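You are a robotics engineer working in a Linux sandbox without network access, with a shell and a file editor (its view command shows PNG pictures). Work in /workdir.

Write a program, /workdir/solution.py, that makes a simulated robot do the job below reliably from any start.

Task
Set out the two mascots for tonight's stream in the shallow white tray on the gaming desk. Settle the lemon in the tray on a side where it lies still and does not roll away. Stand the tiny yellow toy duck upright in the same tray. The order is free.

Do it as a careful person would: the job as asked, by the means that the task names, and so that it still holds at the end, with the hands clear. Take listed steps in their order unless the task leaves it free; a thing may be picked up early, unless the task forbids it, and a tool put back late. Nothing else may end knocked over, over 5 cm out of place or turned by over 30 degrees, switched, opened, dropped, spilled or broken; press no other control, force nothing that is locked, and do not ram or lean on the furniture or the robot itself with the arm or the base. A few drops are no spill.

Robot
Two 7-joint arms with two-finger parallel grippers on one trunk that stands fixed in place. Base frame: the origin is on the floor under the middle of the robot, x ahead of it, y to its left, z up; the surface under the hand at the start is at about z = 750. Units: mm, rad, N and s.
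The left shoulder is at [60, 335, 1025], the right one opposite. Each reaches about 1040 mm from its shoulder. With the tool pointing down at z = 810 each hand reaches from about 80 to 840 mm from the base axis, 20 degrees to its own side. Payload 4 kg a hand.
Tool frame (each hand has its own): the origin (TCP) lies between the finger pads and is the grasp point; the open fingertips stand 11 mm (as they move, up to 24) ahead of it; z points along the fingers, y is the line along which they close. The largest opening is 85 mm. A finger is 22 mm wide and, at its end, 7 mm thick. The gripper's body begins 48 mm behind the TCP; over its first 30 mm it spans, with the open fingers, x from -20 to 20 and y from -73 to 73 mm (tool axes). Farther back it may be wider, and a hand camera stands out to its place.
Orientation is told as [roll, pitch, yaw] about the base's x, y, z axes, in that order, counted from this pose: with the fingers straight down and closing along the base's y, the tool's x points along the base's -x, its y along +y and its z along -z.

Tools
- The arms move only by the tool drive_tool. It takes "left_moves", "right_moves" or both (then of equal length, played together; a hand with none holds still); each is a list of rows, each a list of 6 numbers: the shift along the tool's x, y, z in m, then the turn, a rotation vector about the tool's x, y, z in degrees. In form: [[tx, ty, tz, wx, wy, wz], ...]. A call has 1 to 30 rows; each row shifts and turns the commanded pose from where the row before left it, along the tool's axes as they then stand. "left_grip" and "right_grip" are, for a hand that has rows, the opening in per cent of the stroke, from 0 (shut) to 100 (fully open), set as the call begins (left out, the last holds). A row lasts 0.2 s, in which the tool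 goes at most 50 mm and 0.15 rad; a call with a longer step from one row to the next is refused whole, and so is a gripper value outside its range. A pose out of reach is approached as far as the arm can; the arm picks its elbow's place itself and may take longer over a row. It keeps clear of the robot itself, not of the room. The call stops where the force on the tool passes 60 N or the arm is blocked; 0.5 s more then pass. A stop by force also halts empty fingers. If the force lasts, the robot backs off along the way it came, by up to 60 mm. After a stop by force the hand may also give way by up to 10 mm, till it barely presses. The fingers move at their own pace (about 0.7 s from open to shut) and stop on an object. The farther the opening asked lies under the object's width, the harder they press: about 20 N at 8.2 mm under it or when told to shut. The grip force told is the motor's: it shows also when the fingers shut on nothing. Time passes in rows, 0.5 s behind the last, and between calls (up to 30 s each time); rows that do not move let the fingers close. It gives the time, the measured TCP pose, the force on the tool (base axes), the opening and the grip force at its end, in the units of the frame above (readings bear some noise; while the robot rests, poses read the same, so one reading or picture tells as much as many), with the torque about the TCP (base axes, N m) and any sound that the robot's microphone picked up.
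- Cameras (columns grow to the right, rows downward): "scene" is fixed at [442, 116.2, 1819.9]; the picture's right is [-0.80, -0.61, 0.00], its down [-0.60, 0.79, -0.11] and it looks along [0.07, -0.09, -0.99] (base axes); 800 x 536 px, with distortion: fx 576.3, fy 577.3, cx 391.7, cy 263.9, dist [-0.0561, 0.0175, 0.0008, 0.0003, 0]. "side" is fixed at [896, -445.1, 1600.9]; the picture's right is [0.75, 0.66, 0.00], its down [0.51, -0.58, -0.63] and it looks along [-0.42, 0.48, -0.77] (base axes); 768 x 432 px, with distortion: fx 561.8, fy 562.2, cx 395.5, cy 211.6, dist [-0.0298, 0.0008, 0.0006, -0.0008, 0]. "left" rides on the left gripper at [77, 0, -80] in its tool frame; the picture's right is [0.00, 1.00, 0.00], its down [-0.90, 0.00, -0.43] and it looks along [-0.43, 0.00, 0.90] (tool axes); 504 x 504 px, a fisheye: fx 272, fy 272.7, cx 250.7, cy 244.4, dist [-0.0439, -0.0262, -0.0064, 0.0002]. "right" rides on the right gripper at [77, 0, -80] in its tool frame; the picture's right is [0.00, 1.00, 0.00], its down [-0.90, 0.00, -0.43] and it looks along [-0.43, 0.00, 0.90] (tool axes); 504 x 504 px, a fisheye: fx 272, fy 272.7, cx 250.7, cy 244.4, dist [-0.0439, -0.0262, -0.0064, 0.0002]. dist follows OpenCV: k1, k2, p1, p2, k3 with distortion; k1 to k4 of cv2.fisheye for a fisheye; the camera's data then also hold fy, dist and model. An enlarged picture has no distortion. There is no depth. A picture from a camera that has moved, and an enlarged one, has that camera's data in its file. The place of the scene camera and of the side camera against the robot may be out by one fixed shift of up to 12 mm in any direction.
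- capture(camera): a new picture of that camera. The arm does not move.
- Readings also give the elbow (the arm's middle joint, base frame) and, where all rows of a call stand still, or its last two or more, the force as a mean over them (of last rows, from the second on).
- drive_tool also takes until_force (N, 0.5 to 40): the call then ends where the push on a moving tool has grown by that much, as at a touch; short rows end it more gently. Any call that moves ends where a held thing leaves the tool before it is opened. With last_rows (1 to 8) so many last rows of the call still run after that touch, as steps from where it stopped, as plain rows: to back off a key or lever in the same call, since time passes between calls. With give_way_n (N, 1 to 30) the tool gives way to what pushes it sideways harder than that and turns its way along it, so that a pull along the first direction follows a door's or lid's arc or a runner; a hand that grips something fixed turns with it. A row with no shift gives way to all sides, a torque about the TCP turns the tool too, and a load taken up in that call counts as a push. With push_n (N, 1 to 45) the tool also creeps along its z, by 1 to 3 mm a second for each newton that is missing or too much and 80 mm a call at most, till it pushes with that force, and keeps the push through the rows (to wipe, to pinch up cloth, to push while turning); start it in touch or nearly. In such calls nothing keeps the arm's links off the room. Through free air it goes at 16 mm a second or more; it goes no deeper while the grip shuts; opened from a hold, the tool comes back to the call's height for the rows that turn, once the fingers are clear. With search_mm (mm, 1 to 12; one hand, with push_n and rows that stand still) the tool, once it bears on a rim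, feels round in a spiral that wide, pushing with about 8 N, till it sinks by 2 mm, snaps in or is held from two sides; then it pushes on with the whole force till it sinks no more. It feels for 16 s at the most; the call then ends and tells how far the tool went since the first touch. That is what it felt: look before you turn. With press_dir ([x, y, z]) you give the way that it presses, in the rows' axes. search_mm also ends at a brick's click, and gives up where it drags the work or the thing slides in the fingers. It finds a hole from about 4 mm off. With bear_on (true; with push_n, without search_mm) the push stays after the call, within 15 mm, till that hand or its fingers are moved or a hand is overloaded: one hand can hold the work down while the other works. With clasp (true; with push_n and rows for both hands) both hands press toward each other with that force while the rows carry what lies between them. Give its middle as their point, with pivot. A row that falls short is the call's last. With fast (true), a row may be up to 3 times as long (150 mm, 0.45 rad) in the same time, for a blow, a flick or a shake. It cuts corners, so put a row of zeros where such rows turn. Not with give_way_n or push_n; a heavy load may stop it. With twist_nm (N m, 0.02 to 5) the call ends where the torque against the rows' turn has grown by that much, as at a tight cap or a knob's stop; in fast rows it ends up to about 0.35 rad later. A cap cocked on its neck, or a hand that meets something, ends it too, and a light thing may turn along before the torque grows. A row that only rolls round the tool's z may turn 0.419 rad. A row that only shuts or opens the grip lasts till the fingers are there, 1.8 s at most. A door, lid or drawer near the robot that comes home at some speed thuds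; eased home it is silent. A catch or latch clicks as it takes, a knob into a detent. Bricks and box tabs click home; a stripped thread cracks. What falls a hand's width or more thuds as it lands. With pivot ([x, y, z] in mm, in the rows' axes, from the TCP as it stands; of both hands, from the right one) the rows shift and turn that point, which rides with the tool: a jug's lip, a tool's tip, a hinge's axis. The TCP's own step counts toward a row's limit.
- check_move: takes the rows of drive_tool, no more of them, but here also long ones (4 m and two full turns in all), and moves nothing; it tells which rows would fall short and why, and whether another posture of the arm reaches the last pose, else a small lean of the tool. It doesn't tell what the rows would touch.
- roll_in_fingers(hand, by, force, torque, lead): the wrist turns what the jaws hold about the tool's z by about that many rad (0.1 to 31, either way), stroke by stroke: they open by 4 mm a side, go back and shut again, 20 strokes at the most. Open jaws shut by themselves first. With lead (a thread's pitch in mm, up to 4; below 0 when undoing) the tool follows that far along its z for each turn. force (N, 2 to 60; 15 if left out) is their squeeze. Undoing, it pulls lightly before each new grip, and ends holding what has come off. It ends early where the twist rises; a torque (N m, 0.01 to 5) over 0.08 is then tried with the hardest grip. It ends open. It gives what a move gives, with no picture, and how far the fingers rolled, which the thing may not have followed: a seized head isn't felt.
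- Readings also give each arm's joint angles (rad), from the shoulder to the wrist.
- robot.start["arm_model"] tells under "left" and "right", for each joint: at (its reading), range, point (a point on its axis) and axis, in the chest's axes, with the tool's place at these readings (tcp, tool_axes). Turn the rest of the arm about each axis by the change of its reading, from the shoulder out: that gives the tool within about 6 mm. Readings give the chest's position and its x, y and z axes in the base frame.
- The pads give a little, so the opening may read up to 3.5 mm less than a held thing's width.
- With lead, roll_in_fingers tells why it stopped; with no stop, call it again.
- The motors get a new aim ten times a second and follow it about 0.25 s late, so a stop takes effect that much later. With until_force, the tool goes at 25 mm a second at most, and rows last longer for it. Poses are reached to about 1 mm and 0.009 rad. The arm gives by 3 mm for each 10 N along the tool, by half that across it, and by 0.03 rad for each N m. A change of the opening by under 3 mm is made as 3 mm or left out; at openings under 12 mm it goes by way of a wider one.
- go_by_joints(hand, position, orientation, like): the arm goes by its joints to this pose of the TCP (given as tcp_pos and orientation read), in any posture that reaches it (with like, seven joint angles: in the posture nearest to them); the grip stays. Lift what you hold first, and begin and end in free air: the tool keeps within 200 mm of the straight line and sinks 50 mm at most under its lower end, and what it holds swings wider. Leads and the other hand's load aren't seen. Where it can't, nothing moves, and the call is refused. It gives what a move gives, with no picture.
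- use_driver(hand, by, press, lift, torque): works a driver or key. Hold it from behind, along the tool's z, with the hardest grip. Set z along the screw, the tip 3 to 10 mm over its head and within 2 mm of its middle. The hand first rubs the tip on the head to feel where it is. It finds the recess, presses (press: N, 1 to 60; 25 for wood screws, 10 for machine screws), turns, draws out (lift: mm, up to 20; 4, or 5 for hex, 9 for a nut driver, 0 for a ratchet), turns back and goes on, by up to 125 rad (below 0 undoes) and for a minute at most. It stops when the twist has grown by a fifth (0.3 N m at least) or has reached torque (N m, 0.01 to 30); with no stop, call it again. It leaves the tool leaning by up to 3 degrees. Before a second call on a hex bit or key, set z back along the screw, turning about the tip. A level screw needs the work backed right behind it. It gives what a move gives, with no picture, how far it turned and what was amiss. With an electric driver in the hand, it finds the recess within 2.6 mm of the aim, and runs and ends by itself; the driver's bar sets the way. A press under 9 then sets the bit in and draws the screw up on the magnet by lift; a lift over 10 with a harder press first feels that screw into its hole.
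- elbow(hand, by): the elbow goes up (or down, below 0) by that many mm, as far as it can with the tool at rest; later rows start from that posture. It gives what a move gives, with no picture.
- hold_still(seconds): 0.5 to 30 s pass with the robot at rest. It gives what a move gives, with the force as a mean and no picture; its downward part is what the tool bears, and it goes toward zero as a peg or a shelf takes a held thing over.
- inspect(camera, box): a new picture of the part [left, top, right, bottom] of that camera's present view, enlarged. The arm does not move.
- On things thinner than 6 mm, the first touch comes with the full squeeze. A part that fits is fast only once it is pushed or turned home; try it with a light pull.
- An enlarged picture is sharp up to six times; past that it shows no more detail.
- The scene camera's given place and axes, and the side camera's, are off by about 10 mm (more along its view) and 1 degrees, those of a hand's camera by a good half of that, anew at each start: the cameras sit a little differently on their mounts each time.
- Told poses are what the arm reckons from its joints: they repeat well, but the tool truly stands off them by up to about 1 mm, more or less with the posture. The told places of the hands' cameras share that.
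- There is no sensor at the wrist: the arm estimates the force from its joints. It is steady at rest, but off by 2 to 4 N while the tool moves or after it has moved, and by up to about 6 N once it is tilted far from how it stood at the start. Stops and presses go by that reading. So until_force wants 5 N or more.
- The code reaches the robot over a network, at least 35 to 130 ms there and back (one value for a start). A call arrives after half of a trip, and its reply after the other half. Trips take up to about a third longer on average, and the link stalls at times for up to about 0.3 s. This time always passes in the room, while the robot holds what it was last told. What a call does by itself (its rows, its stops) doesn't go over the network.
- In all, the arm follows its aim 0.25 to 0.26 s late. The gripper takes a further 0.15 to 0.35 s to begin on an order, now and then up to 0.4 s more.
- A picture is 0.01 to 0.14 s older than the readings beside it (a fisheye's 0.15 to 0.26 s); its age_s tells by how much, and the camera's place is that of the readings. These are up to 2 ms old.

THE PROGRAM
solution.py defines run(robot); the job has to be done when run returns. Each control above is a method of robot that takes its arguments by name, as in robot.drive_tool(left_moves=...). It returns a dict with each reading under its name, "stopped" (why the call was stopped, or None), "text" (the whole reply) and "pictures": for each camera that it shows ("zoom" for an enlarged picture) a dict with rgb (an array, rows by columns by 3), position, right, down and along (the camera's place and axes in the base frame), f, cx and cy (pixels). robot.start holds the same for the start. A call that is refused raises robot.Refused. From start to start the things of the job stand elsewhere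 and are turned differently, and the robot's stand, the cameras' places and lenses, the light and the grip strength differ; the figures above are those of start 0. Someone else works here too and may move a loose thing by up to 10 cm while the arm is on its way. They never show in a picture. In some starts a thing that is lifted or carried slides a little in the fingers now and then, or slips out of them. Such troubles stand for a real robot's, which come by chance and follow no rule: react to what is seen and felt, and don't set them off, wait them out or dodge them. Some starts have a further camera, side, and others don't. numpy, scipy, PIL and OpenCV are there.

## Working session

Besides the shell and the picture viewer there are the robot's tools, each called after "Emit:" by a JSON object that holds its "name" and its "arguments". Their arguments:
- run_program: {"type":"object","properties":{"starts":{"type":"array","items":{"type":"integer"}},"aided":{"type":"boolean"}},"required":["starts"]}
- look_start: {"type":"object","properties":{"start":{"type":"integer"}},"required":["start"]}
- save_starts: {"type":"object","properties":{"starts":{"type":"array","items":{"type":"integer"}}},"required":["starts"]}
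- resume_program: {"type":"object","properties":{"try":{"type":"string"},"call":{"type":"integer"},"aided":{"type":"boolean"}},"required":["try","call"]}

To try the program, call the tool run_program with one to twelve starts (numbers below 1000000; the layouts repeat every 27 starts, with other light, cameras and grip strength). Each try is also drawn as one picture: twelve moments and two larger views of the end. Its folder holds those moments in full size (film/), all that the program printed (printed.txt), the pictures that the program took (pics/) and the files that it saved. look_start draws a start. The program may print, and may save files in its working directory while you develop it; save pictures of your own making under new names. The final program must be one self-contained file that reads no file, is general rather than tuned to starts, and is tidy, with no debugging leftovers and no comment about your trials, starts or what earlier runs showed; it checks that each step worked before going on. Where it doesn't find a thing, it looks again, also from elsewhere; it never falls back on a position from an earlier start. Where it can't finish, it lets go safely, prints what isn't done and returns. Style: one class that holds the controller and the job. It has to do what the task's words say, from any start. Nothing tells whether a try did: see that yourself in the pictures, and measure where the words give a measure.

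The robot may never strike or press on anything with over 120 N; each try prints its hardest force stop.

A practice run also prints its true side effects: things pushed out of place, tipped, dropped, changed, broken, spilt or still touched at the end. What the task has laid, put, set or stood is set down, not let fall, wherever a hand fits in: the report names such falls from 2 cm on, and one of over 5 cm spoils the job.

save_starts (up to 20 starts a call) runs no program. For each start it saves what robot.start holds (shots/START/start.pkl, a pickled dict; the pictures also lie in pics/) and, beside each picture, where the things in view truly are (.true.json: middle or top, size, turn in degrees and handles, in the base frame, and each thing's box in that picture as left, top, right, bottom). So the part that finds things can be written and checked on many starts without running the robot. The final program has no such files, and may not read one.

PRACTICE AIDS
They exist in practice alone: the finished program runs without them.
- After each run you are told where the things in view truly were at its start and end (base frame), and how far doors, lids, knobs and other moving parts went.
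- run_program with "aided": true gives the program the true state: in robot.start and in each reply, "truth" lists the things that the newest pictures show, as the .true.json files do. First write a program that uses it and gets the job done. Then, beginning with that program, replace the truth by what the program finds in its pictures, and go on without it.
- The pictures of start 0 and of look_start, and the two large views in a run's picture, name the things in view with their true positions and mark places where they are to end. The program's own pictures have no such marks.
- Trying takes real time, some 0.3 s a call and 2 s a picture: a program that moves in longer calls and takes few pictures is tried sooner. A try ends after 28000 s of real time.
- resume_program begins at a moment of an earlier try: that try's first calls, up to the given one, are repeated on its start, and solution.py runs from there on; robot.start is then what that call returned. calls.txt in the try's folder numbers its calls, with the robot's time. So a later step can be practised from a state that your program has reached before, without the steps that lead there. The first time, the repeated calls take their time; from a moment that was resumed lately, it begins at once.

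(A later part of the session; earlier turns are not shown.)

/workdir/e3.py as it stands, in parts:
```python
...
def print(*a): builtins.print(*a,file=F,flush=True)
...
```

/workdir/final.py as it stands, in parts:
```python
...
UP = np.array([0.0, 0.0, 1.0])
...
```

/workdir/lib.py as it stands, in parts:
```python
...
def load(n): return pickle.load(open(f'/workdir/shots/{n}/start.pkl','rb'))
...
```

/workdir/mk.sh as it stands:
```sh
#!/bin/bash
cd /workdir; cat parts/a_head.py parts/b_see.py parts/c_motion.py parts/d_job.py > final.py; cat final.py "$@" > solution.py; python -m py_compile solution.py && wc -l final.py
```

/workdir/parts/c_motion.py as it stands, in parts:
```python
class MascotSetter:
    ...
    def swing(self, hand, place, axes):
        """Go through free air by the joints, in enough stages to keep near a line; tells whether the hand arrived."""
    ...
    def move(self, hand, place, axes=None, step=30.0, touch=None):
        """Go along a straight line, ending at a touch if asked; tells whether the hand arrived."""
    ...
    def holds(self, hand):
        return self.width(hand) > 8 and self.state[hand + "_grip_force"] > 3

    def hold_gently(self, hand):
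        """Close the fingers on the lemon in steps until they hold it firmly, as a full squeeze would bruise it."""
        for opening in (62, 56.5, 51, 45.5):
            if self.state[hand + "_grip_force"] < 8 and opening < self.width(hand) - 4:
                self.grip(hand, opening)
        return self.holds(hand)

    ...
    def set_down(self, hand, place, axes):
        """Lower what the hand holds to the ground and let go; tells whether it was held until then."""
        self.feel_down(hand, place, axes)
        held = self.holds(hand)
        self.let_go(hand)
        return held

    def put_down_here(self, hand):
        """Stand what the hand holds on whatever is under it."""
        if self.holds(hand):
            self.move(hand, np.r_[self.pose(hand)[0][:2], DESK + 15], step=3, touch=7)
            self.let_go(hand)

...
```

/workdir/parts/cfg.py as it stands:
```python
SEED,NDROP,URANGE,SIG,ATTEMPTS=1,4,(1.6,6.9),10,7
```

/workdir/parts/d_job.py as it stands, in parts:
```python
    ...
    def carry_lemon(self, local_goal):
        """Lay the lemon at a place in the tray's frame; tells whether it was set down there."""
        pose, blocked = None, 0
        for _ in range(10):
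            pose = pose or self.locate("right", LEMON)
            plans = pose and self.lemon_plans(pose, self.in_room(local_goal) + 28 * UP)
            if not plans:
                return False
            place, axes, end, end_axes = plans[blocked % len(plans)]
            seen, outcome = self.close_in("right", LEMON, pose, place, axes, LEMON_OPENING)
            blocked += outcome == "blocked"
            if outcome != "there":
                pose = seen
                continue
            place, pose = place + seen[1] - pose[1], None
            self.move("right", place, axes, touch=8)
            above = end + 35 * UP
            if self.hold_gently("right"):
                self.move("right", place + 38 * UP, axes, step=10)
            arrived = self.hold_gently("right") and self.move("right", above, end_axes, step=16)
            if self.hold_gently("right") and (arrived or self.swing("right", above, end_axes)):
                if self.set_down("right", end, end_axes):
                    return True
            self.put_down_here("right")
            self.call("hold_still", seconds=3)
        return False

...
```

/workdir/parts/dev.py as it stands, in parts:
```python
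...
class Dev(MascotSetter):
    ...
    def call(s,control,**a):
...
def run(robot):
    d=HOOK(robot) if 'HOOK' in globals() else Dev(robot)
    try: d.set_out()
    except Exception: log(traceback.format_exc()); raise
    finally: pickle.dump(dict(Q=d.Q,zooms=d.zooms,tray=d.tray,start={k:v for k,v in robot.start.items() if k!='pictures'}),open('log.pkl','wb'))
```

Emit:
{"name": "run_program", "arguments": {"starts": [22,18,24,26], "aided": true}}

```text
start 22: the program ran to its end; ended at 194 s after 162 calls; force stops 0; side effects: none; picture: runs/018_start22/film.png
truly, at the start (base frame, mm): lemon middle [425.0, -439.0, 778.0], turned -90.0 degrees; badge blanks tray top [340.0, -160.0, 753.0], turned -90.0 degrees; toy duck middle [732.0, 222.0, 862.0], turned 94.0 degrees; midi keyboard d sharp three key middle [533.0, -400.0, 783.0], turned to -0.0 degrees (shut 0.0, open 4.0); midi keyboard f sharp three key middle [533.0, -439.0, 783.0], turned to -0.0 degrees (shut 0.0, open 4.0); midi keyboard c sharp three key middle [533.0, -381.0, 783.0], turned to -0.0 degrees (shut 0.0, open 4.0); midi keyboard e three key middle [512.0, -411.0, 777.0], turned to -0.0 degrees (shut 0.0, open 4.0); midi keyboard d three key middle [507.0, -390.0, 777.0], turned to -0.0 degrees (shut 0.0, open 4.0); midi keyboard f three key middle [512.0, -428.0, 777.0], turned to -0.0 degrees (shut 0.0, open 4.0); midi keyboard g three key middle [507.0, -449.0, 777.0], turned to -0.0 degrees (shut 0.0, open 4.0); midi keyboard g sharp three key middle [533.0, -459.0, 783.0], turned to -0.0 degrees (shut 0.0, open 4.0); midi keyboard c three key middle [512.0, -369.0, 777.0], turned to -0.0 degrees (shut 0.0, open 4.0); midi keyboard a three key middle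 [507.0, -469.0, 777.0], turned to -0.0 degrees (shut 0.0, open 4.0); midi keyboard a sharp three key middle [533.0, -479.0, 783.0], turned to -0.0 degrees (shut 0.0, open 4.0); midi keyboard b three key middle [512.0, -490.0, 777.0], turned to -0.0 degrees (shut 0.0, open 4.0); midi keyboard space knob middle [617.0, -416.0, 797.0], turned to 60.0 degrees (shut 0.0, open 270.0)
truly, at the end (base frame, mm): lemon middle [365.0, -160.0, 780.0], turned -9.0 degrees; badge blanks tray top [340.0, -161.0, 753.0], turned -90.0 degrees; toy duck middle [291.0, -162.0, 766.0], turned 43.0 degrees; midi keyboard g three key middle [507.0, -449.0, 777.0], turned to -0.0 degrees (shut 0.0, open 4.0); midi keyboard a three key middle [507.0, -469.0, 777.0], turned to -0.0 degrees (shut 0.0, open 4.0); monitor mono key middle [535.0, 144.0, 790.0], slid to -0.0 (shut 0.0, open 3.0); midi keyboard f three key middle [512.0, -428.0, 777.0], turned to -0.0 degrees (shut 0.0, open 4.0); midi keyboard g sharp three key middle [533.0, -459.0, 783.0], turned to -0.0 degrees (shut 0.0, open 4.0); midi keyboard f sharp three key middle [533.0, -439.0, 783.0], turned to -0.0 degrees (shut 0.0, open 4.0); midi keyboard e three key middle [512.0, -411.0, 777.0], turned to -0.0 degrees (shut 0.0, open 4.0); midi keyboard b three key middle [512.0, -490.0, 777.0], turned to -0.0 degrees (shut 0.0, open 4.0); midi keyboard a sharp three key middle [533.0, -479.0, 783.0], turned to -0.0 degrees (shut 0.0, open 4.0); midi keyboard d three key middle [507.0, -390.0, 777.0], turned to -0.0 degrees (shut 0.0, open 4.0); midi keyboard c four key middle [512.0, -507.0, 777.0], turned to -0.0 degrees (shut 0.0, open 4.0); stream pad intro key middle [402.0, 124.0, 772.0], slid to -0.0 (shut 0.0, open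 3.0); midi keyboard d sharp three key middle [533.0, -400.0, 783.0], turned to -0.0 degrees (shut 0.0, open 4.0)
truly, parts that move: midi keyboard d sharp three key turns from 0 (shut) to 4 (open) degrees: -0 at the start, -0 to -0 on the way, -0 at the end; midi keyboard f sharp three key turns from 0 (shut) to 4 (open) degrees: -0 at the start, -0 to -0 on the way, -0 at the end; midi keyboard c sharp three key turns from 0 (shut) to 4 (open) degrees: -0 at the start, -0 to -0 on the way, -0 at the end; midi keyboard e three key turns from 0 (shut) to 4 (open) degrees: -0 at the start, -0 to -0 on the way, -0 at the end; midi keyboard d three key turns from 0 (shut) to 4 (open) degrees: -0 at the start, -0 to -0 on the way, -0 at the end; midi keyboard f three key turns from 0 (shut) to 4 (open) degrees: -0 at the start, -0 to -0 on the way, -0 at the end; midi keyboard g three key turns from 0 (shut) to 4 (open) degrees: -0 at the start, -0 to -0 on the way, -0 at the end; midi keyboard g sharp three key turns from 0 (shut) to 4 (open) degrees: -0 at the start, -0 to -0 on the way, -0 at the end
The duck stands in the tray.
The lemon lies still in the tray.

start 18: the program ran to its end; ended at 375 s after 266 calls; force stops 0; side effects: none; picture: runs/018_start18/film.png
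truly, at the start (base frame, mm): lemon middle [399.0, -431.0, 778.0], turned 162.0 degrees; badge blanks tray top [340.0, -210.0, 753.0], turned -90.0 degrees; toy duck middle [713.0, 237.0, 862.0], turned 156.0 degrees; headphone level knob middle [594.0, 101.0, 808.0], turned to 40.0 degrees (shut 0.0, open 270.0); monitor mono key middle [535.0, 94.0, 790.0], slid to -0.0 (shut 0.0, open 3.0); monitor volume knob middle [554.0, 162.0, 803.0], turned to 90.0 degrees (shut 0.0, open 270.0); interface gain knob middle [680.0, 180.0, 829.0], turned to 0.0 degrees (shut 0.0, open 270.0); monitor controller middle [575.0, 165.0, 781.0], turned -82.0 degrees; input trim knob middle [576.0, 232.0, 808.0], turned to 130.0 degrees (shut 0.0, open 270.0); midi keyboard c three key middle [512.0, -420.0, 777.0], turned to -0.0 degrees (shut 0.0, open 4.0); midi keyboard c sharp three key middle [533.0, -431.0, 783.0], turned to -0.0 degrees (shut 0.0, open 4.0); monitor mute key middle [517.0, 222.0, 790.0], slid to -0.0 (shut 0.0, open 3.0); interface input key middle [681.0, 212.0, 833.0], slid to -0.0 (shut 0.0, open 3.0); midi keyboard d three key middle [507.0, -441.0, 777.0], turned to -0.0 degrees (shut 0.0, open 4.0); midi keyboard d sharp three key middle [533.0, -450.0, 783.0], turned to -0.0 degrees (shut 0.0, open 4.0); stream pad live key middle [404.0, 100.0, 772.0], slid to -0.0 (shut 0.0, open 3.0)
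truly, at the end (base frame, mm): lemon middle [364.0, -210.0, 781.0], turned -171.0 degrees; badge blanks tray top [340.0, -210.0, 753.0], turned -90.0 degrees; toy duck middle [292.0, -213.0, 766.0], turned 60.0 degrees; desk microphone middle [428.0, 305.0, 947.0], turned -28.0 degrees; monitor volume knob middle [554.0, 162.0, 803.0], turned to 90.0 degrees (shut 0.0, open 270.0); midi keyboard d three key middle [507.0, -441.0, 777.0], turned to -0.0 degrees (shut 0.0, open 4.0); monitor mono key middle [535.0, 94.0, 790.0], slid to -0.0 (shut 0.0, open 3.0); midi keyboard e three key middle [512.0, -461.0, 777.0], turned to -0.0 degrees (shut 0.0, open 4.0); midi keyboard f three key middle [512.0, -478.0, 777.0], turned to -0.0 degrees (shut 0.0, open 4.0); midi keyboard c three key middle [512.0, -420.0, 777.0], turned to -0.0 degrees (shut 0.0, open 4.0); midi keyboard d sharp three key middle [533.0, -450.0, 783.0], turned to -0.0 degrees (shut 0.0, open 4.0); midi keyboard c sharp three key middle [533.0, -431.0, 783.0], turned to -0.0 degrees (shut 0.0, open 4.0); midi keyboard g three key middle [507.0, -499.0, 777.0], turned to -0.0 degrees (shut 0.0, open 4.0); midi keyboard f sharp three key middle [533.0, -490.0, 783.0], turned to -0.0 degrees (shut 0.0, open 4.0); smoked glass jar middle [358.0, 180.0, 800.0], turned -90.0 degrees; stream pad live key middle [404.0, 100.0, 772.0], slid to -0.0 (shut 0.0, open 3.0)
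truly, parts that move: headphone level knob turns from 0 (shut) to 270 (open) degrees: 40 at the start, 40 to 40 on the way, 40 at the end; monitor mono key slides from 0 (shut) to 3 (open) mm: -0 at the start, -0 to -0 on the way, -0 at the end; monitor volume knob turns from 0 (shut) to 270 (open) degrees: 90 at the start, 90 to 90 on the way, 90 at the end; interface gain knob turns from 0 (shut) to 270 (open) degrees: 0 at the start, 0 to 0 on the way, 0 at the end; input trim knob turns from 0 (shut) to 270 (open) degrees: 130 at the start, 130 to 130 on the way, 130 at the end; midi keyboard c three key turns from 0 (shut) to 4 (open) degrees: -0 at the start, -0 to -0 on the way, -0 at the end; midi keyboard c sharp three key turns from 0 (shut) to 4 (open) degrees: -0 at the start, -0 to -0 on the way, -0 at the end; monitor mute key slides from 0 (shut) to 3 (open) mm: -0 at the start, -0 to -0 on the way, -0 at the end
The duck stands in the tray.
The lemon lies still in the tray.

start 24: the program ran to its end; ended at 394 s after 272 calls; force stops 0; side effects: none; picture: runs/018_start24/film.png
truly, at the start (base frame, mm): lemon middle [441.0, -499.0, 778.0], turned -93.0 degrees; badge blanks tray top [390.0, -210.0, 753.0], turned -90.0 degrees; toy duck middle [761.0, 184.0, 862.0], turned -107.0 degrees; stream pad cam two key middle [422.0, 23.0, 772.0], slid to -0.0 (shut 0.0, open 3.0); stream pad chat key middle [420.0, -3.0, 772.0], slid to -0.0 (shut 0.0, open 3.0); stream pad cam one key middle [424.0, 50.0, 772.0], slid to -0.0 (shut 0.0, open 3.0); stream pad ads key middle [418.0, -30.0, 772.0], slid to -0.0 (shut 0.0, open 3.0); stream pad booth key middle [448.0, 21.0, 772.0], slid to -0.0 (shut 0.0, open 3.0);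 stream pad clip key middle [426.0, 76.0, 772.0], slid to -0.0 (shut 0.0, open 3.0); stream pad break key middle [446.0, -5.0, 772.0], slid to -0.0 (shut 0.0, open 3.0); stream pad desk key middle [450.0, 48.0, 772.0], slid to -0.0 (shut 0.0, open 3.0); stream pad end key middle [444.0, -32.0, 772.0], slid to -0.0 (shut 0.0, open 3.0); stream pad intro key middle [452.0, 74.0, 772.0], slid to -0.0 (shut 0.0, open 3.0); stream key pad middle [408.0, 38.0, 758.0], turned -94.0 degrees; stream pad mute key middle [428.0, 102.0, 772.0], slid to -0.0 (shut 0.0, open 3.0); stream pad live key middle [454.0, 101.0, 772.0], slid to -0.0 (shut 0.0, open 3.0)
truly, at the end (base frame, mm): lemon middle [413.0, -209.0, 781.0], turned -171.0 degrees; badge blanks tray top [390.0, -210.0, 753.0], turned -90.0 degrees; toy duck middle [338.0, -213.0, 766.0], turned -119.0 degrees; desk microphone middle [478.0, 305.0, 947.0], turned -28.0 degrees; smoked glass jar middle [408.0, 180.0, 800.0], turned -90.0 degrees; stream pad live key middle [454.0, 101.0, 772.0], slid to -0.0 (shut 0.0, open 3.0); stream pad mute key middle [428.0, 102.0, 772.0], slid to -0.0 (shut 0.0, open 3.0); stream pad intro key middle [452.0, 74.0, 772.0], slid to -0.0 (shut 0.0, open 3.0); stream pad clip key middle [426.0, 76.0, 772.0], slid to -0.0 (shut 0.0, open 3.0); stream pad desk key middle [450.0, 48.0, 772.0], slid to -0.0 (shut 0.0, open 3.0); stream pad cam one key middle [424.0, 50.0, 772.0], slid to -0.0 (shut 0.0, open 3.0); stream pad booth key middle [448.0, 21.0, 772.0], slid to -0.0 (shut 0.0, open 3.0); midi keyboard d three key middle [557.0, -440.0, 777.0], turned to -0.0 degrees (shut 0.0, open 4.0); stream pad cam two key middle [422.0, 23.0, 772.0], slid to -0.0 (shut 0.0, open 3.0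); monitor mono key middle [585.0, 94.0, 790.0], slid to -0.0 (shut 0.0, open 3.0); midi keyboard e three key middle [562.0, -461.0, 777.0], turned to -0.0 degrees (shut 0.0, open 4.0)
truly, parts that move: stream pad cam two key slides from 0 (shut) to 3 (open) mm: -0 at the start, -0 to -0 on the way, -0 at the end; stream pad chat key slides from 0 (shut) to 3 (open) mm: -0 at the start, -0 to -0 on the way, -0 at the end; stream pad cam one key slides from 0 (shut) to 3 (open) mm: -0 at the start, -0 to -0 on the way, -0 at the end; stream pad ads key slides from 0 (shut) to 3 (open) mm: -0 at the start, -0 to -0 on the way, -0 at the end; stream pad booth key slides from 0 (shut) to 3 (open) mm: -0 at the start, -0 to -0 on the way, -0 at the end; stream pad clip key slides from 0 (shut) to 3 (open) mm: -0 at the start, -0 to -0 on the way, -0 at the end; stream pad break key slides from 0 (shut) to 3 (open) mm: -0 at the start, -0 to -0 on the way, -0 at the end; stream pad desk key slides from 0 (shut) to 3 (open) mm: -0 at the start, -0 to -0 on the way, -0 at the end
The duck stands in the tray.
The lemon lies still in the tray.

start 26: the program ran to its end; ended at 252 s after 158 calls; force stops 0; side effects: none; picture: runs/018_start26/film.png
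truly, at the start (base frame, mm): lemon middle [327.0, -371.0, 778.0], turned 112.0 degrees; badge blanks tray top [390.0, -210.0, 753.0], turned -90.0 degrees; toy duck middle [773.0, 185.0, 862.0], turned -61.0 degrees; stream pad cam two key middle [422.0, 23.0, 772.0], slid to -0.0 (shut 0.0, open 3.0); stream pad chat key middle [420.0, -3.0, 772.0], slid to -0.0 (shut 0.0, open 3.0); stream pad cam one key middle [424.0, 50.0, 772.0], slid to -0.0 (shut 0.0, open 3.0); stream pad ads key middle [418.0, -30.0, 772.0], slid to -0.0 (shut 0.0, open 3.0); stream pad booth key middle [448.0, 21.0, 772.0], slid to -0.0 (shut 0.0, open 3.0); stream pad break key middle [446.0, -5.0, 772.0], slid to -0.0 (shut 0.0, open 3.0); stream pad clip key middle [426.0, 76.0, 772.0], slid to -0.0 (shut 0.0, open 3.0); stream pad desk key middle [450.0, 48.0, 772.0], slid to -0.0 (shut 0.0, open 3.0); stream pad end key middle [444.0, -32.0, 772.0], slid to -0.0 (shut 0.0, open 3.0); stream pad intro key middle [452.0, 74.0, 772.0], slid to -0.0 (shut 0.0, open 3.0); midi keyboard d three key middle [557.0, -440.0, 777.0], turned to -0.0 degrees (shut 0.0, open 4.0); midi keyboard c three key middle [562.0, -419.0, 777.0], turned to -0.0 degrees (shut 0.0, open 4.0); stream key pad middle [408.0, 38.0, 758.0], turned -94.0 degrees
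truly, at the end (base frame, mm): lemon middle [417.0, -211.0, 781.0], turned 174.0 degrees; badge blanks tray top [390.0, -210.0, 753.0], turned -90.0 degrees; toy duck middle [342.0, -210.0, 766.0], turned -127.0 degrees; desk microphone middle [478.0, 305.0, 947.0], turned -28.0 degrees; smoked glass jar middle [408.0, 180.0, 800.0], turned -90.0 degrees; stream pad live key middle [454.0, 101.0, 772.0], slid to -0.0 (shut 0.0, open 3.0); stream pad mute key middle [428.0, 102.0, 772.0], slid to -0.0 (shut 0.0, open 3.0); stream pad intro key middle [452.0, 74.0, 772.0], slid to -0.0 (shut 0.0, open 3.0); stream pad clip key middle [426.0, 76.0, 772.0], slid to -0.0 (shut 0.0, open 3.0); stream pad desk key middle [450.0, 48.0, 772.0], slid to -0.0 (shut 0.0, open 3.0); stream pad cam one key middle [424.0, 50.0, 772.0], slid to -0.0 (shut 0.0, open 3.0); stream pad booth key middle [448.0, 21.0, 772.0], slid to -0.0 (shut 0.0, open 3.0); stream pad cam two key middle [422.0, 23.0, 772.0], slid to -0.0 (shut 0.0, open 3.0); midi keyboard d three key middle [557.0, -440.0, 777.0], turned to -0.0 degrees (shut 0.0, open 4.0); monitor mono key middle [585.0, 94.0, 790.0], slid to -0.0 (shut 0.0, open 3.0); midi keyboard e three key middle [562.0, -461.0, 777.0], turned to -0.0 degrees (shut 0.0, open 4.0)
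truly, parts that move: stream pad cam two key slides from 0 (shut) to 3 (open) mm: -0 at the start, -0 to -0 on the way, -0 at the end; stream pad chat key slides from 0 (shut) to 3 (open) mm: -0 at the start, -0 to -0 on the way, -0 at the end; stream pad cam one key slides from 0 (shut) to 3 (open) mm: -0 at the start, -0 to -0 on the way, -0 at the end; stream pad ads key slides from 0 (shut) to 3 (open) mm: -0 at the start, -0 to -0 on the way, -0 at the end; stream pad booth key slides from 0 (shut) to 3 (open) mm: -0 at the start, -0 to -0 on the way, -0 at the end; stream pad break key slides from 0 (shut) to 3 (open) mm: -0 at the start, -0 to -0 on the way, -0 at the end; stream pad clip key slides from 0 (shut) to 3 (open) mm: -0 at the start, -0 to -0 on the way, -0 at the end; stream pad desk key slides from 0 (shut) to 3 (open) mm: -0 at the start, -0 to -0 on the way, -0 at the end
The duck stands in the tray.
The lemon lies still in the tray.
```

```bash
cd /workdir; for d in runs/018_*; do echo == $d; grep -E 'RESULT|lplans|carry_lemon =>|close_in =>|lemon_lies_still =>|bring_duck =>|take_duck =>|standing_duck =>|see .* lemon None|feel_down => False' $d/log.txt | sed -E 's/^ +//' | tr '\n' '|'; echo; done; awk '/^carry_lemon/{f=1} f' runs/018_start22/log.txt | sed -E 's/q \[[^]]*\]//' | cut -c1-150 | sed -n 8,100p
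```

```text
== runs/018_start18
take_duck => changed|take_duck => held|bring_duck => True|standing_duck => -48.93170303899515|lplans 8 [array([ 0.,  0., -7.])] [  55.8 -222.5   25. ]|RESULT lemon dropped at [  48.6 -141.5   70.1]|lplans 8 [array([ 0.,  0., -7.])] [  45.4 -133.1   25. ]|RESULT lemon dropped at [ 29.4 -23.9  69.8]|lplans 8 [array([ 0.,  0., -7.])] [ 15.8 -16.   25. ]|carry_lemon => True|lemon_lies_still => True|standing_duck => -48.97449650008133|RESULT pretend duck down|lplans 8 [array([ 0.,  0., -7.])] [23.1 -4.4 25. ]|carry_lemon => True|take_duck => held|bring_duck => True|standing_duck => -49.90291840875102|lplans 8 [array([ 0.,  0., -7.])] [  25.  -164.3   25.8]|see 244 right lemon None|carry_lemon => True|lemon_lies_still => True|standing_duck => -49.72171790375877|
== runs/018_start22
take_duck => held|bring_duck => True|standing_duck => -50.46663926087271|lplans 13 [array([ 0., -6., -7.])] [  84.5 -278.1   25. ]|RESULT lemon dropped at [ 35.  -33.4  68.6]|lplans 8 [array([ 0.,  0., -7.])] [37.8 -9.8 25. ]|RESULT lemon dropped at [30.4 -2.3 70.6]|lplans 8 [array([ 0.,  0., -7.])] [33.5  9.6 25. ]|carry_lemon => True|lemon_lies_still => True|standing_duck => -50.489112123064515|
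== runs/018_start24
take_duck => held|bring_duck => True|standing_duck => -49.705233537738074|lplans 12 [array([ 0.,  0., -7.])] [  49.5 -291.4   25. ]|RESULT lemon dropped at [  46.6 -223.5   69.6]|lplans 12 [array([ 0.,  0., -7.])] [  46.2 -225.3   25. ]|RESULT lemon dropped at [ 30.4 -43.4  69.7]|lplans 8 [array([ 0.,  0., -7.])] [ 15.3 -25.   25.2]|carry_lemon => True|lemon_lies_still => True|standing_duck => -49.00958924400649|RESULT pretend duck down|lplans 8 [array([ 0.,  0., -7.])] [24.6 -5.3 25. ]|carry_lemon => True|take_duck => changed|take_duck => held|bring_duck => True|standing_duck => -49.75382962420939|lplans 8 [array([ 0.,  0., -7.])] [  22.5 -163.8   25.6]|carry_lemon => True|lemon_lies_still => True|standing_duck => -49.771505533622175|
== runs/018_start26
take_duck => held|bring_duck => True|standing_duck => -46.83149439676732|lplans 13 [array([ 0.,  0., -7.])] [ -66.4 -159.3   25. ]|RESULT lemon dropped at [ -36.7 -110.2   70.7]|lplans 14 [array([ 0.,  0., -7.])] [ -53.7 -119.2   25. ]|RESULT lemon dropped at [ 15.  -16.   69.1]|lplans 8 [array([ 0.,  0., -7.])] [ 12.9 -16.2  25. ]|carry_lemon => True|lemon_lies_still => True|standing_duck => -46.62717312127934|
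  . 77 go r t102 [ 417.9 -438.7  894.9]  F [0.8 0.2 1. ] w 39.5 0.0 
  . 78 dr r t104 [ 418.  -438.7  894.9]  F [0.7 0.1 1. ] w 70.9 0.0 
  see 80 right lemon [ 426.1 -438.2  778.5] yaw -92 tilt 4 crown 88 ERR [1.1 0.8 0.5] true tilt 0
  . 81 dr r t107 [ 419.6 -437.6  840.7]  F [-1.2 -2.   1.3] w 70.9 0.1 
  see 83 right lemon [ 425.3 -437.8  778. ] yaw -92 tilt 6 crown 88 ERR [0.3 1.2 0. ] true tilt 0
  . 84 dr r t110 [ 420.1 -437.4  784.5]  F [-0.4 -0.9  2.9] w 70.9 0.0 
  see 86 right lemon [ 425.1 -437.9  778.4] yaw -91 tilt 8 crown 89 ERR [0.1 1.1 0.4] true tilt 0
  . 87 dr r t110 [ 418.7 -438.6  785.7]  F [ 0.3 -1.1  2.4] w 70.9 0.3 
  . 88 dr r t112 [ 418.8 -438.6  785.8]  F [ 0.1 -0.3  2. ] w 61.9 0.2 
  . 89 dr r t113 [ 418.8 -438.6  785.7]  F [-0.1 -0.7  1.7] w 56.8 0.4 
  . 90 dr r t114 [ 418.8 -438.6  786.1]  F [-0.3 -0.6  3. ] w 54.3 7.5 
  . 91 dr r t116 [ 418.9 -438.3  786.4]  F [-0.3 -0.6  4.5] w 53.6 15.5 
  . 92 dr r t117 [ 419.2 -437.9  823.1]  F [-0.1 -1.9  0.3] w 53.6 15.5 
  . 93 dr r t121 [ 373.4 -194.3  821.6]  F [-1.   0.2 -0.3] w 52.8 14.1 
RESULT lemon dropped at [ 35.  -33.4  68.6]
  . 94 dr r t122 [ 373.3 -194.5  822. ]  F [-0.8  0.6  0.8] w 70.9 0.5 
  . 95 dr r t123 [ 374.8 -192.   825.7]  F [-0.3  2.7  8.3] w 52.1 2.4 
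  . 96 dr r t124 [ 374.5 -191.9  826.5]  F [0.6 2.7 9.3] w 47.1 2.7 
  put_down_here right
  put_down_here => None
  locate right
    see 99 right lemon [ 377.7 -175.8  778.7] yaw 4 tilt 2 crown 4 ERR [ 0.7 -0.8 -1.3] true tilt 23
    . 100 dr r t130 [ 372.9 -194.5  867.5]  F [-0.6 -0.8  1.3] w 46.0 0.1 
    . 101 go r t132 [ 432.5 -175.7  917.2]  F [-0.6 -1.5  1.1] w 46.0 0.0 
    see 103 right lemon [ 376.1 -170.7  778. ] yaw 5 tilt 1 crown -175 ERR [ 1.1  0.3 -3. ] true tilt 30
  locate => True
  lplans 8 [array([ 0.,  0., -7.])] [37.8 -9.8 25. ]
  . 104 go r t134 [ 375.4 -170.7  894.9]  F [0.1 0.6 3. ] w 46.0 0.0 
  . 105 dr r t135 [ 375.8 -170.8  895.1]  F [0.  0.8 2.9] w 70.9 0.1 
  see 107 right lemon [ 376.2 -171.7  778. ] yaw 5 tilt 4 crown -175 ERR [ 1.2 -0.7 -3. ] true tilt 30
  . 108 dr r t138 [ 375.8 -171.4  839.4]  F [-0.8 -1.   1.5] w 70.9 0.0 
  see 110 right lemon [ 376.7 -172.   778.2] yaw 6 tilt 6 crown -174 ERR [ 1.7 -1.  -2.8] true tilt 30
  . 111 dr r t141 [ 376.7 -172.5  785.5]  F [-0.1 -1.4  1.4] w 70.9 0.0 
  see 113 right lemon [ 376.1 -172.2  780.3] yaw 5 tilt 5 crown -134 ERR [ 1.1 -1.2 -0.7] true tilt 30
  . 114 dr r t142 [ 376.2 -171.9  787.6]  F [-0.7 -0.8  0.7] w 70.9 0.1 
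  . 115 dr r t143 [ 376.2 -172.   787.7]  F [-0.7 -0.8  0.6] w 61.9 0.0 
  . 116 dr r t144 [ 376.2 -172.   787.7]  F [-0.7 -0.9  0.6] w 56.8 0.1 
  . 117 dr r t145 [ 376.2 -171.9  788.1]  F [-0.8 -0.8  1.7] w 54.0 6.6 
  . 118 dr r t147 [ 376.1 -171.9  788.2]  F [-1.1 -1.2  3.3] w 52.8 14.6 
  . 119 dr r t148 [ 376.3 -172.2  824.9]  F [-0.3 -1.   0.9] w 52.8 14.4 
  . 120 dr r t149 [ 368.6 -163.2  823.6]  F [-2.2 -1.   0.7] w 52.8 14.6 
RESULT lemon dropped at [30.4 -2.3 70.6]
  . 121 dr r t150 [ 368.7 -163.3  823.3]  F [-2.1 -0.9  1.8] w 70.9 0.1 
  . 122 dr r t152 [ 368.7 -163.2  823.5]  F [-1.6 -0.3  2.7] w 51.1 0.3 
  . 123 dr r t153 [ 369.1 -162.9  824.3]  F [-1.6  0.7  4.4] w 46.4 1.1 
  put_down_here right
  put_down_here => None
  locate right
    see 126 right lemon [ 373.8 -153.2  778. ] yaw -5 tilt 3 crown -5 ERR [ 1.8 -2.2 -2. ] true tilt 67
    . 127 dr r t158 [ 368.6 -163.1  869. ]  F [-1.2  0.3 -0.1] w 46.0 0.1 
    . 128 go r t160 [ 428.5 -153.4  916.6]  F [-0.9 -0.8  1.9] w 46.0 0.0 
    see 130 right lemon [ 371.7 -151.3  778. ] yaw -5 tilt 0 crown 175 ERR [-0.3 -0.3 -2. ] true tilt 68
  locate => True
  lplans 8 [array([ 0.,  0., -7.])] [33.5  9.6 25. ]
  . 131 go r t161 [ 371.6 -151.2  895.7]  F [ 1.1 -1.7  2.1] w 46.0 0.0 
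  . 132 dr r t162 [ 371.5 -151.2  894.7]  F [ 1.2 -1.9  1.2] w 71.2 0.0 
  see 134 right lemon [ 373.1 -152.5  778. ] yaw -5 tilt 0 crown -102 ERR [ 1.1 -1.5 -2. ] true tilt 68
  . 135 dr r t165 [ 372.9 -152.6  840. ]  F [ 0.3 -1.3  2. ] w 71.2 0.0 
  see 137 right lemon [ 373.4 -152.9  778. ] yaw -5 tilt 1 crown -22 ERR [ 1.4 -1.9 -2. ] true tilt 68
  . 138 dr r t168 [ 373.8 -152.7  785. ]  F [ 0.3 -0.2  0.8] w 71.2 0.0 
  see 140 right lemon [ 373.8 -153.7  778.4] yaw -7 tilt 2 crown -11 ERR [ 1.8 -2.7 -1.6] true tilt 68
  . 141 dr r t169 [ 373.9 -154.3  785. ]  F [-0.7  0.5  1.4] w 71.2 0.0 
  . 142 dr r t170 [ 373.9 -154.2  785. ]  F [-0.6  0.6  1.7] w 61.9 0.1 
  . 143 dr r t171 [ 373.8 -154.   786.3]  F [-0.7  0.7  1.4] w 57.2 0.1 
  . 144 dr r t173 [ 374.  -154.1  785.5]  F [-0.7  0.   1.6] w 54.0 6.3 
  . 145 dr r t175 [ 374.  -154.2  785.9]  F [-0.8  0.   1.2] w 52.8 15.5 
  . 146 dr r t176 [ 373.7 -153.5  823.6]  F [-0.7 -2.8  0.3] w 52.8 15.6 
  . 147 dr r t177 [ 366.1 -160.7  822.5]  F [-0.1 -1.2  0.4] w 52.8 15.3 
  feel_down right
    . 148 dr r t178 [ 365.7 -160.6  793.6]  F [ 0.4 -1.1  0.6] w 52.8 15.1 
    . 149 dr r t181 [ 366.3 -160.5  785.9]  F [-0.4 -1.3  1. ] w 52.8 16.0 stopped in row 12 (right hand): the force on the tool changed by as much as
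  feel_down => True
  . 150 dr r t183 [ 366.4 -160.5  785.8]  F [ 0.  -1.9  1.1] w 66.9 0.1 
  . 151 dr r t184 [ 366.3 -160.4  830.9]  F [-0.5 -0.5  0.7] w 66.9 0.0 
carry_lemon => True
find_tray right
  . 152 dr r t186 [ 366.7 -160.8  876. ]  F [-1.3 -1.9  1. ] w 66.9 0.0 
  . 153 go r t187 [ 394.5 -160.1  918.8]  F [-1.  -1.1  1.4] w 66.9 0.0 
find_tray => (array([ 338.8, -159.6,  753. ]), np.float64(-1.2))
lemon_lies_still
  see 156 right lemon [ 364.9 -160.4  778. ] yaw 0 tilt 2 crown -180 ERR [-0.1 -0.4 -2. ] true tilt 68
  see 159 right lemon [ 364.9 -160.4  778. ] yaw 0 tilt 2 crown -180 ERR [-0.1 -0.4 -2. ] true tilt 68
lemon_lies_still => True
standing_duck right
  see 161 right duck [ 288.3 -158.3  758. ] yaw -48 tilt 1 crown 54 ERR [-1.2  2.1 -3. ] true tilt 0
standing_duck => -50.489112123064515
put_down_here right
put_down_here => None
. 162 go r t194 [ 429.6 -450.4 1020.1]  F [ 0.6 -0.2  2. ] w 66.9 0.1 
put_down_here left
put_down_here => None
```

```bash
cd /workdir; python - <<'E'
p='parts/d_job.py'
s=open(p).read()
old=s[s.index("            if self.hold_gently(\"right\"):\n                self.move(\"right\", place + 38"):s.index("            self.put_down_here(\"right\")\n            self.call(\"hold_still\", seconds=3)")]
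new='''            if self.hold_gently("right"):
                self.move("right", place + 38 * UP, axes, step=10)
            arrived = self.holds("right") and self.move("right", above, end_axes, step=16)
            if self.holds("right") and (arrived or self.swing("right", above, end_axes)):
                if self.set_down("right", end, end_axes):
                    return True
'''
s=s.replace(old,new); open(p,'w').write(s)
p='parts/c_motion.py'
s=open(p).read()
s=s.replace('_grip_force"] < 8 and','_grip_force"] < 10 and'); open(p,'w').write(s)
from lib import *
import collections
c=collections.Counter()
for n in range(40):
    st=load(n)
    for k,p in st['pictures'].items(): c[k,p.get('model'),p['rgb'].shape[:2]]+=1
print(c)
E
grep -h -A3 'dr r.*w 5[0-7]' runs/017_*/log.txt | grep -E 'w 5[0-6]' | awk '{print $(NF-1),$NF}' | head -0; for d in runs/017_* runs/018_*; do echo -n "$d: "; grep -E 'dr r.* w 5[0-7]\.' $d/log.txt | head -4 | sed -E 's/.* w ([0-9.]+) ([0-9.]+).*/\1:\2/' | tr '\n' ' '; grep -m1 -E 'dr l.* w (1[5-9]|2[0-2])\.' $d/log.txt | sed -E 's/.* w ([0-9.]+) ([0-9.]+).*/ duck \2/'; done
echo "SEED,NDROP,URANGE,SIG,ATTEMPTS=2,2,(0.0,2.3),6,6" > parts/cfg.py; ./mk.sh parts/dev.py parts/cfg.py parts/hook.py
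```

```text
Counter({('scene', 'radial', (536, 800)): 40, ('right', 'fisheye', (504, 504)): 40, ('left', 'fisheye', (504, 504)): 40, ('side', 'radial', (432, 768)): 40})
runs/017_start10: 57.2:1.7 54.3:16.3 54.8:13.3 54.8:13.0  duck 37.6
runs/017_start11: 57.1:0.8 54.7:14.3 54.7:14.2 54.1:12.5  duck 40.8
runs/017_start12: 57.2:0.6 55.2:11.0 55.2:10.6 54.5:9.9  duck 20.2
runs/017_start13: 56.8:0.7 54.5:11.2 54.5:11.1 54.5:11.5  duck 39.0
runs/017_start14: 56.8:1.2 54.8:13.9 54.8:13.7 54.4:12.2  duck 43.3
runs/017_start15: 57.4:1.5 55.1:11.9 55.1:11.1 55.1:10.9  duck 35.0
runs/017_start17: 56.7:1.3 54.4:15.5 54.4:14.1 54.4:15.1  duck 40.7
runs/017_start22: 57.2:1.0 55.7:8.7 55.3:8.4 55.3:8.1  duck 25.4
runs/018_start18: 57.3:0.3 54.7:11.1 54.7:10.6 54.7:11.0  duck 32.2
runs/018_start22: 56.8:0.4 54.3:7.5 53.6:15.5 53.6:15.5  duck 25.0
runs/018_start24: 57.3:1.1 54.7:14.1 54.7:14.6 54.7:14.0  duck 44.8
runs/018_start26: 57.1:0.9 54.8:14.4 54.8:14.1 54.8:14.2  duck 42.6
961 final.py
```

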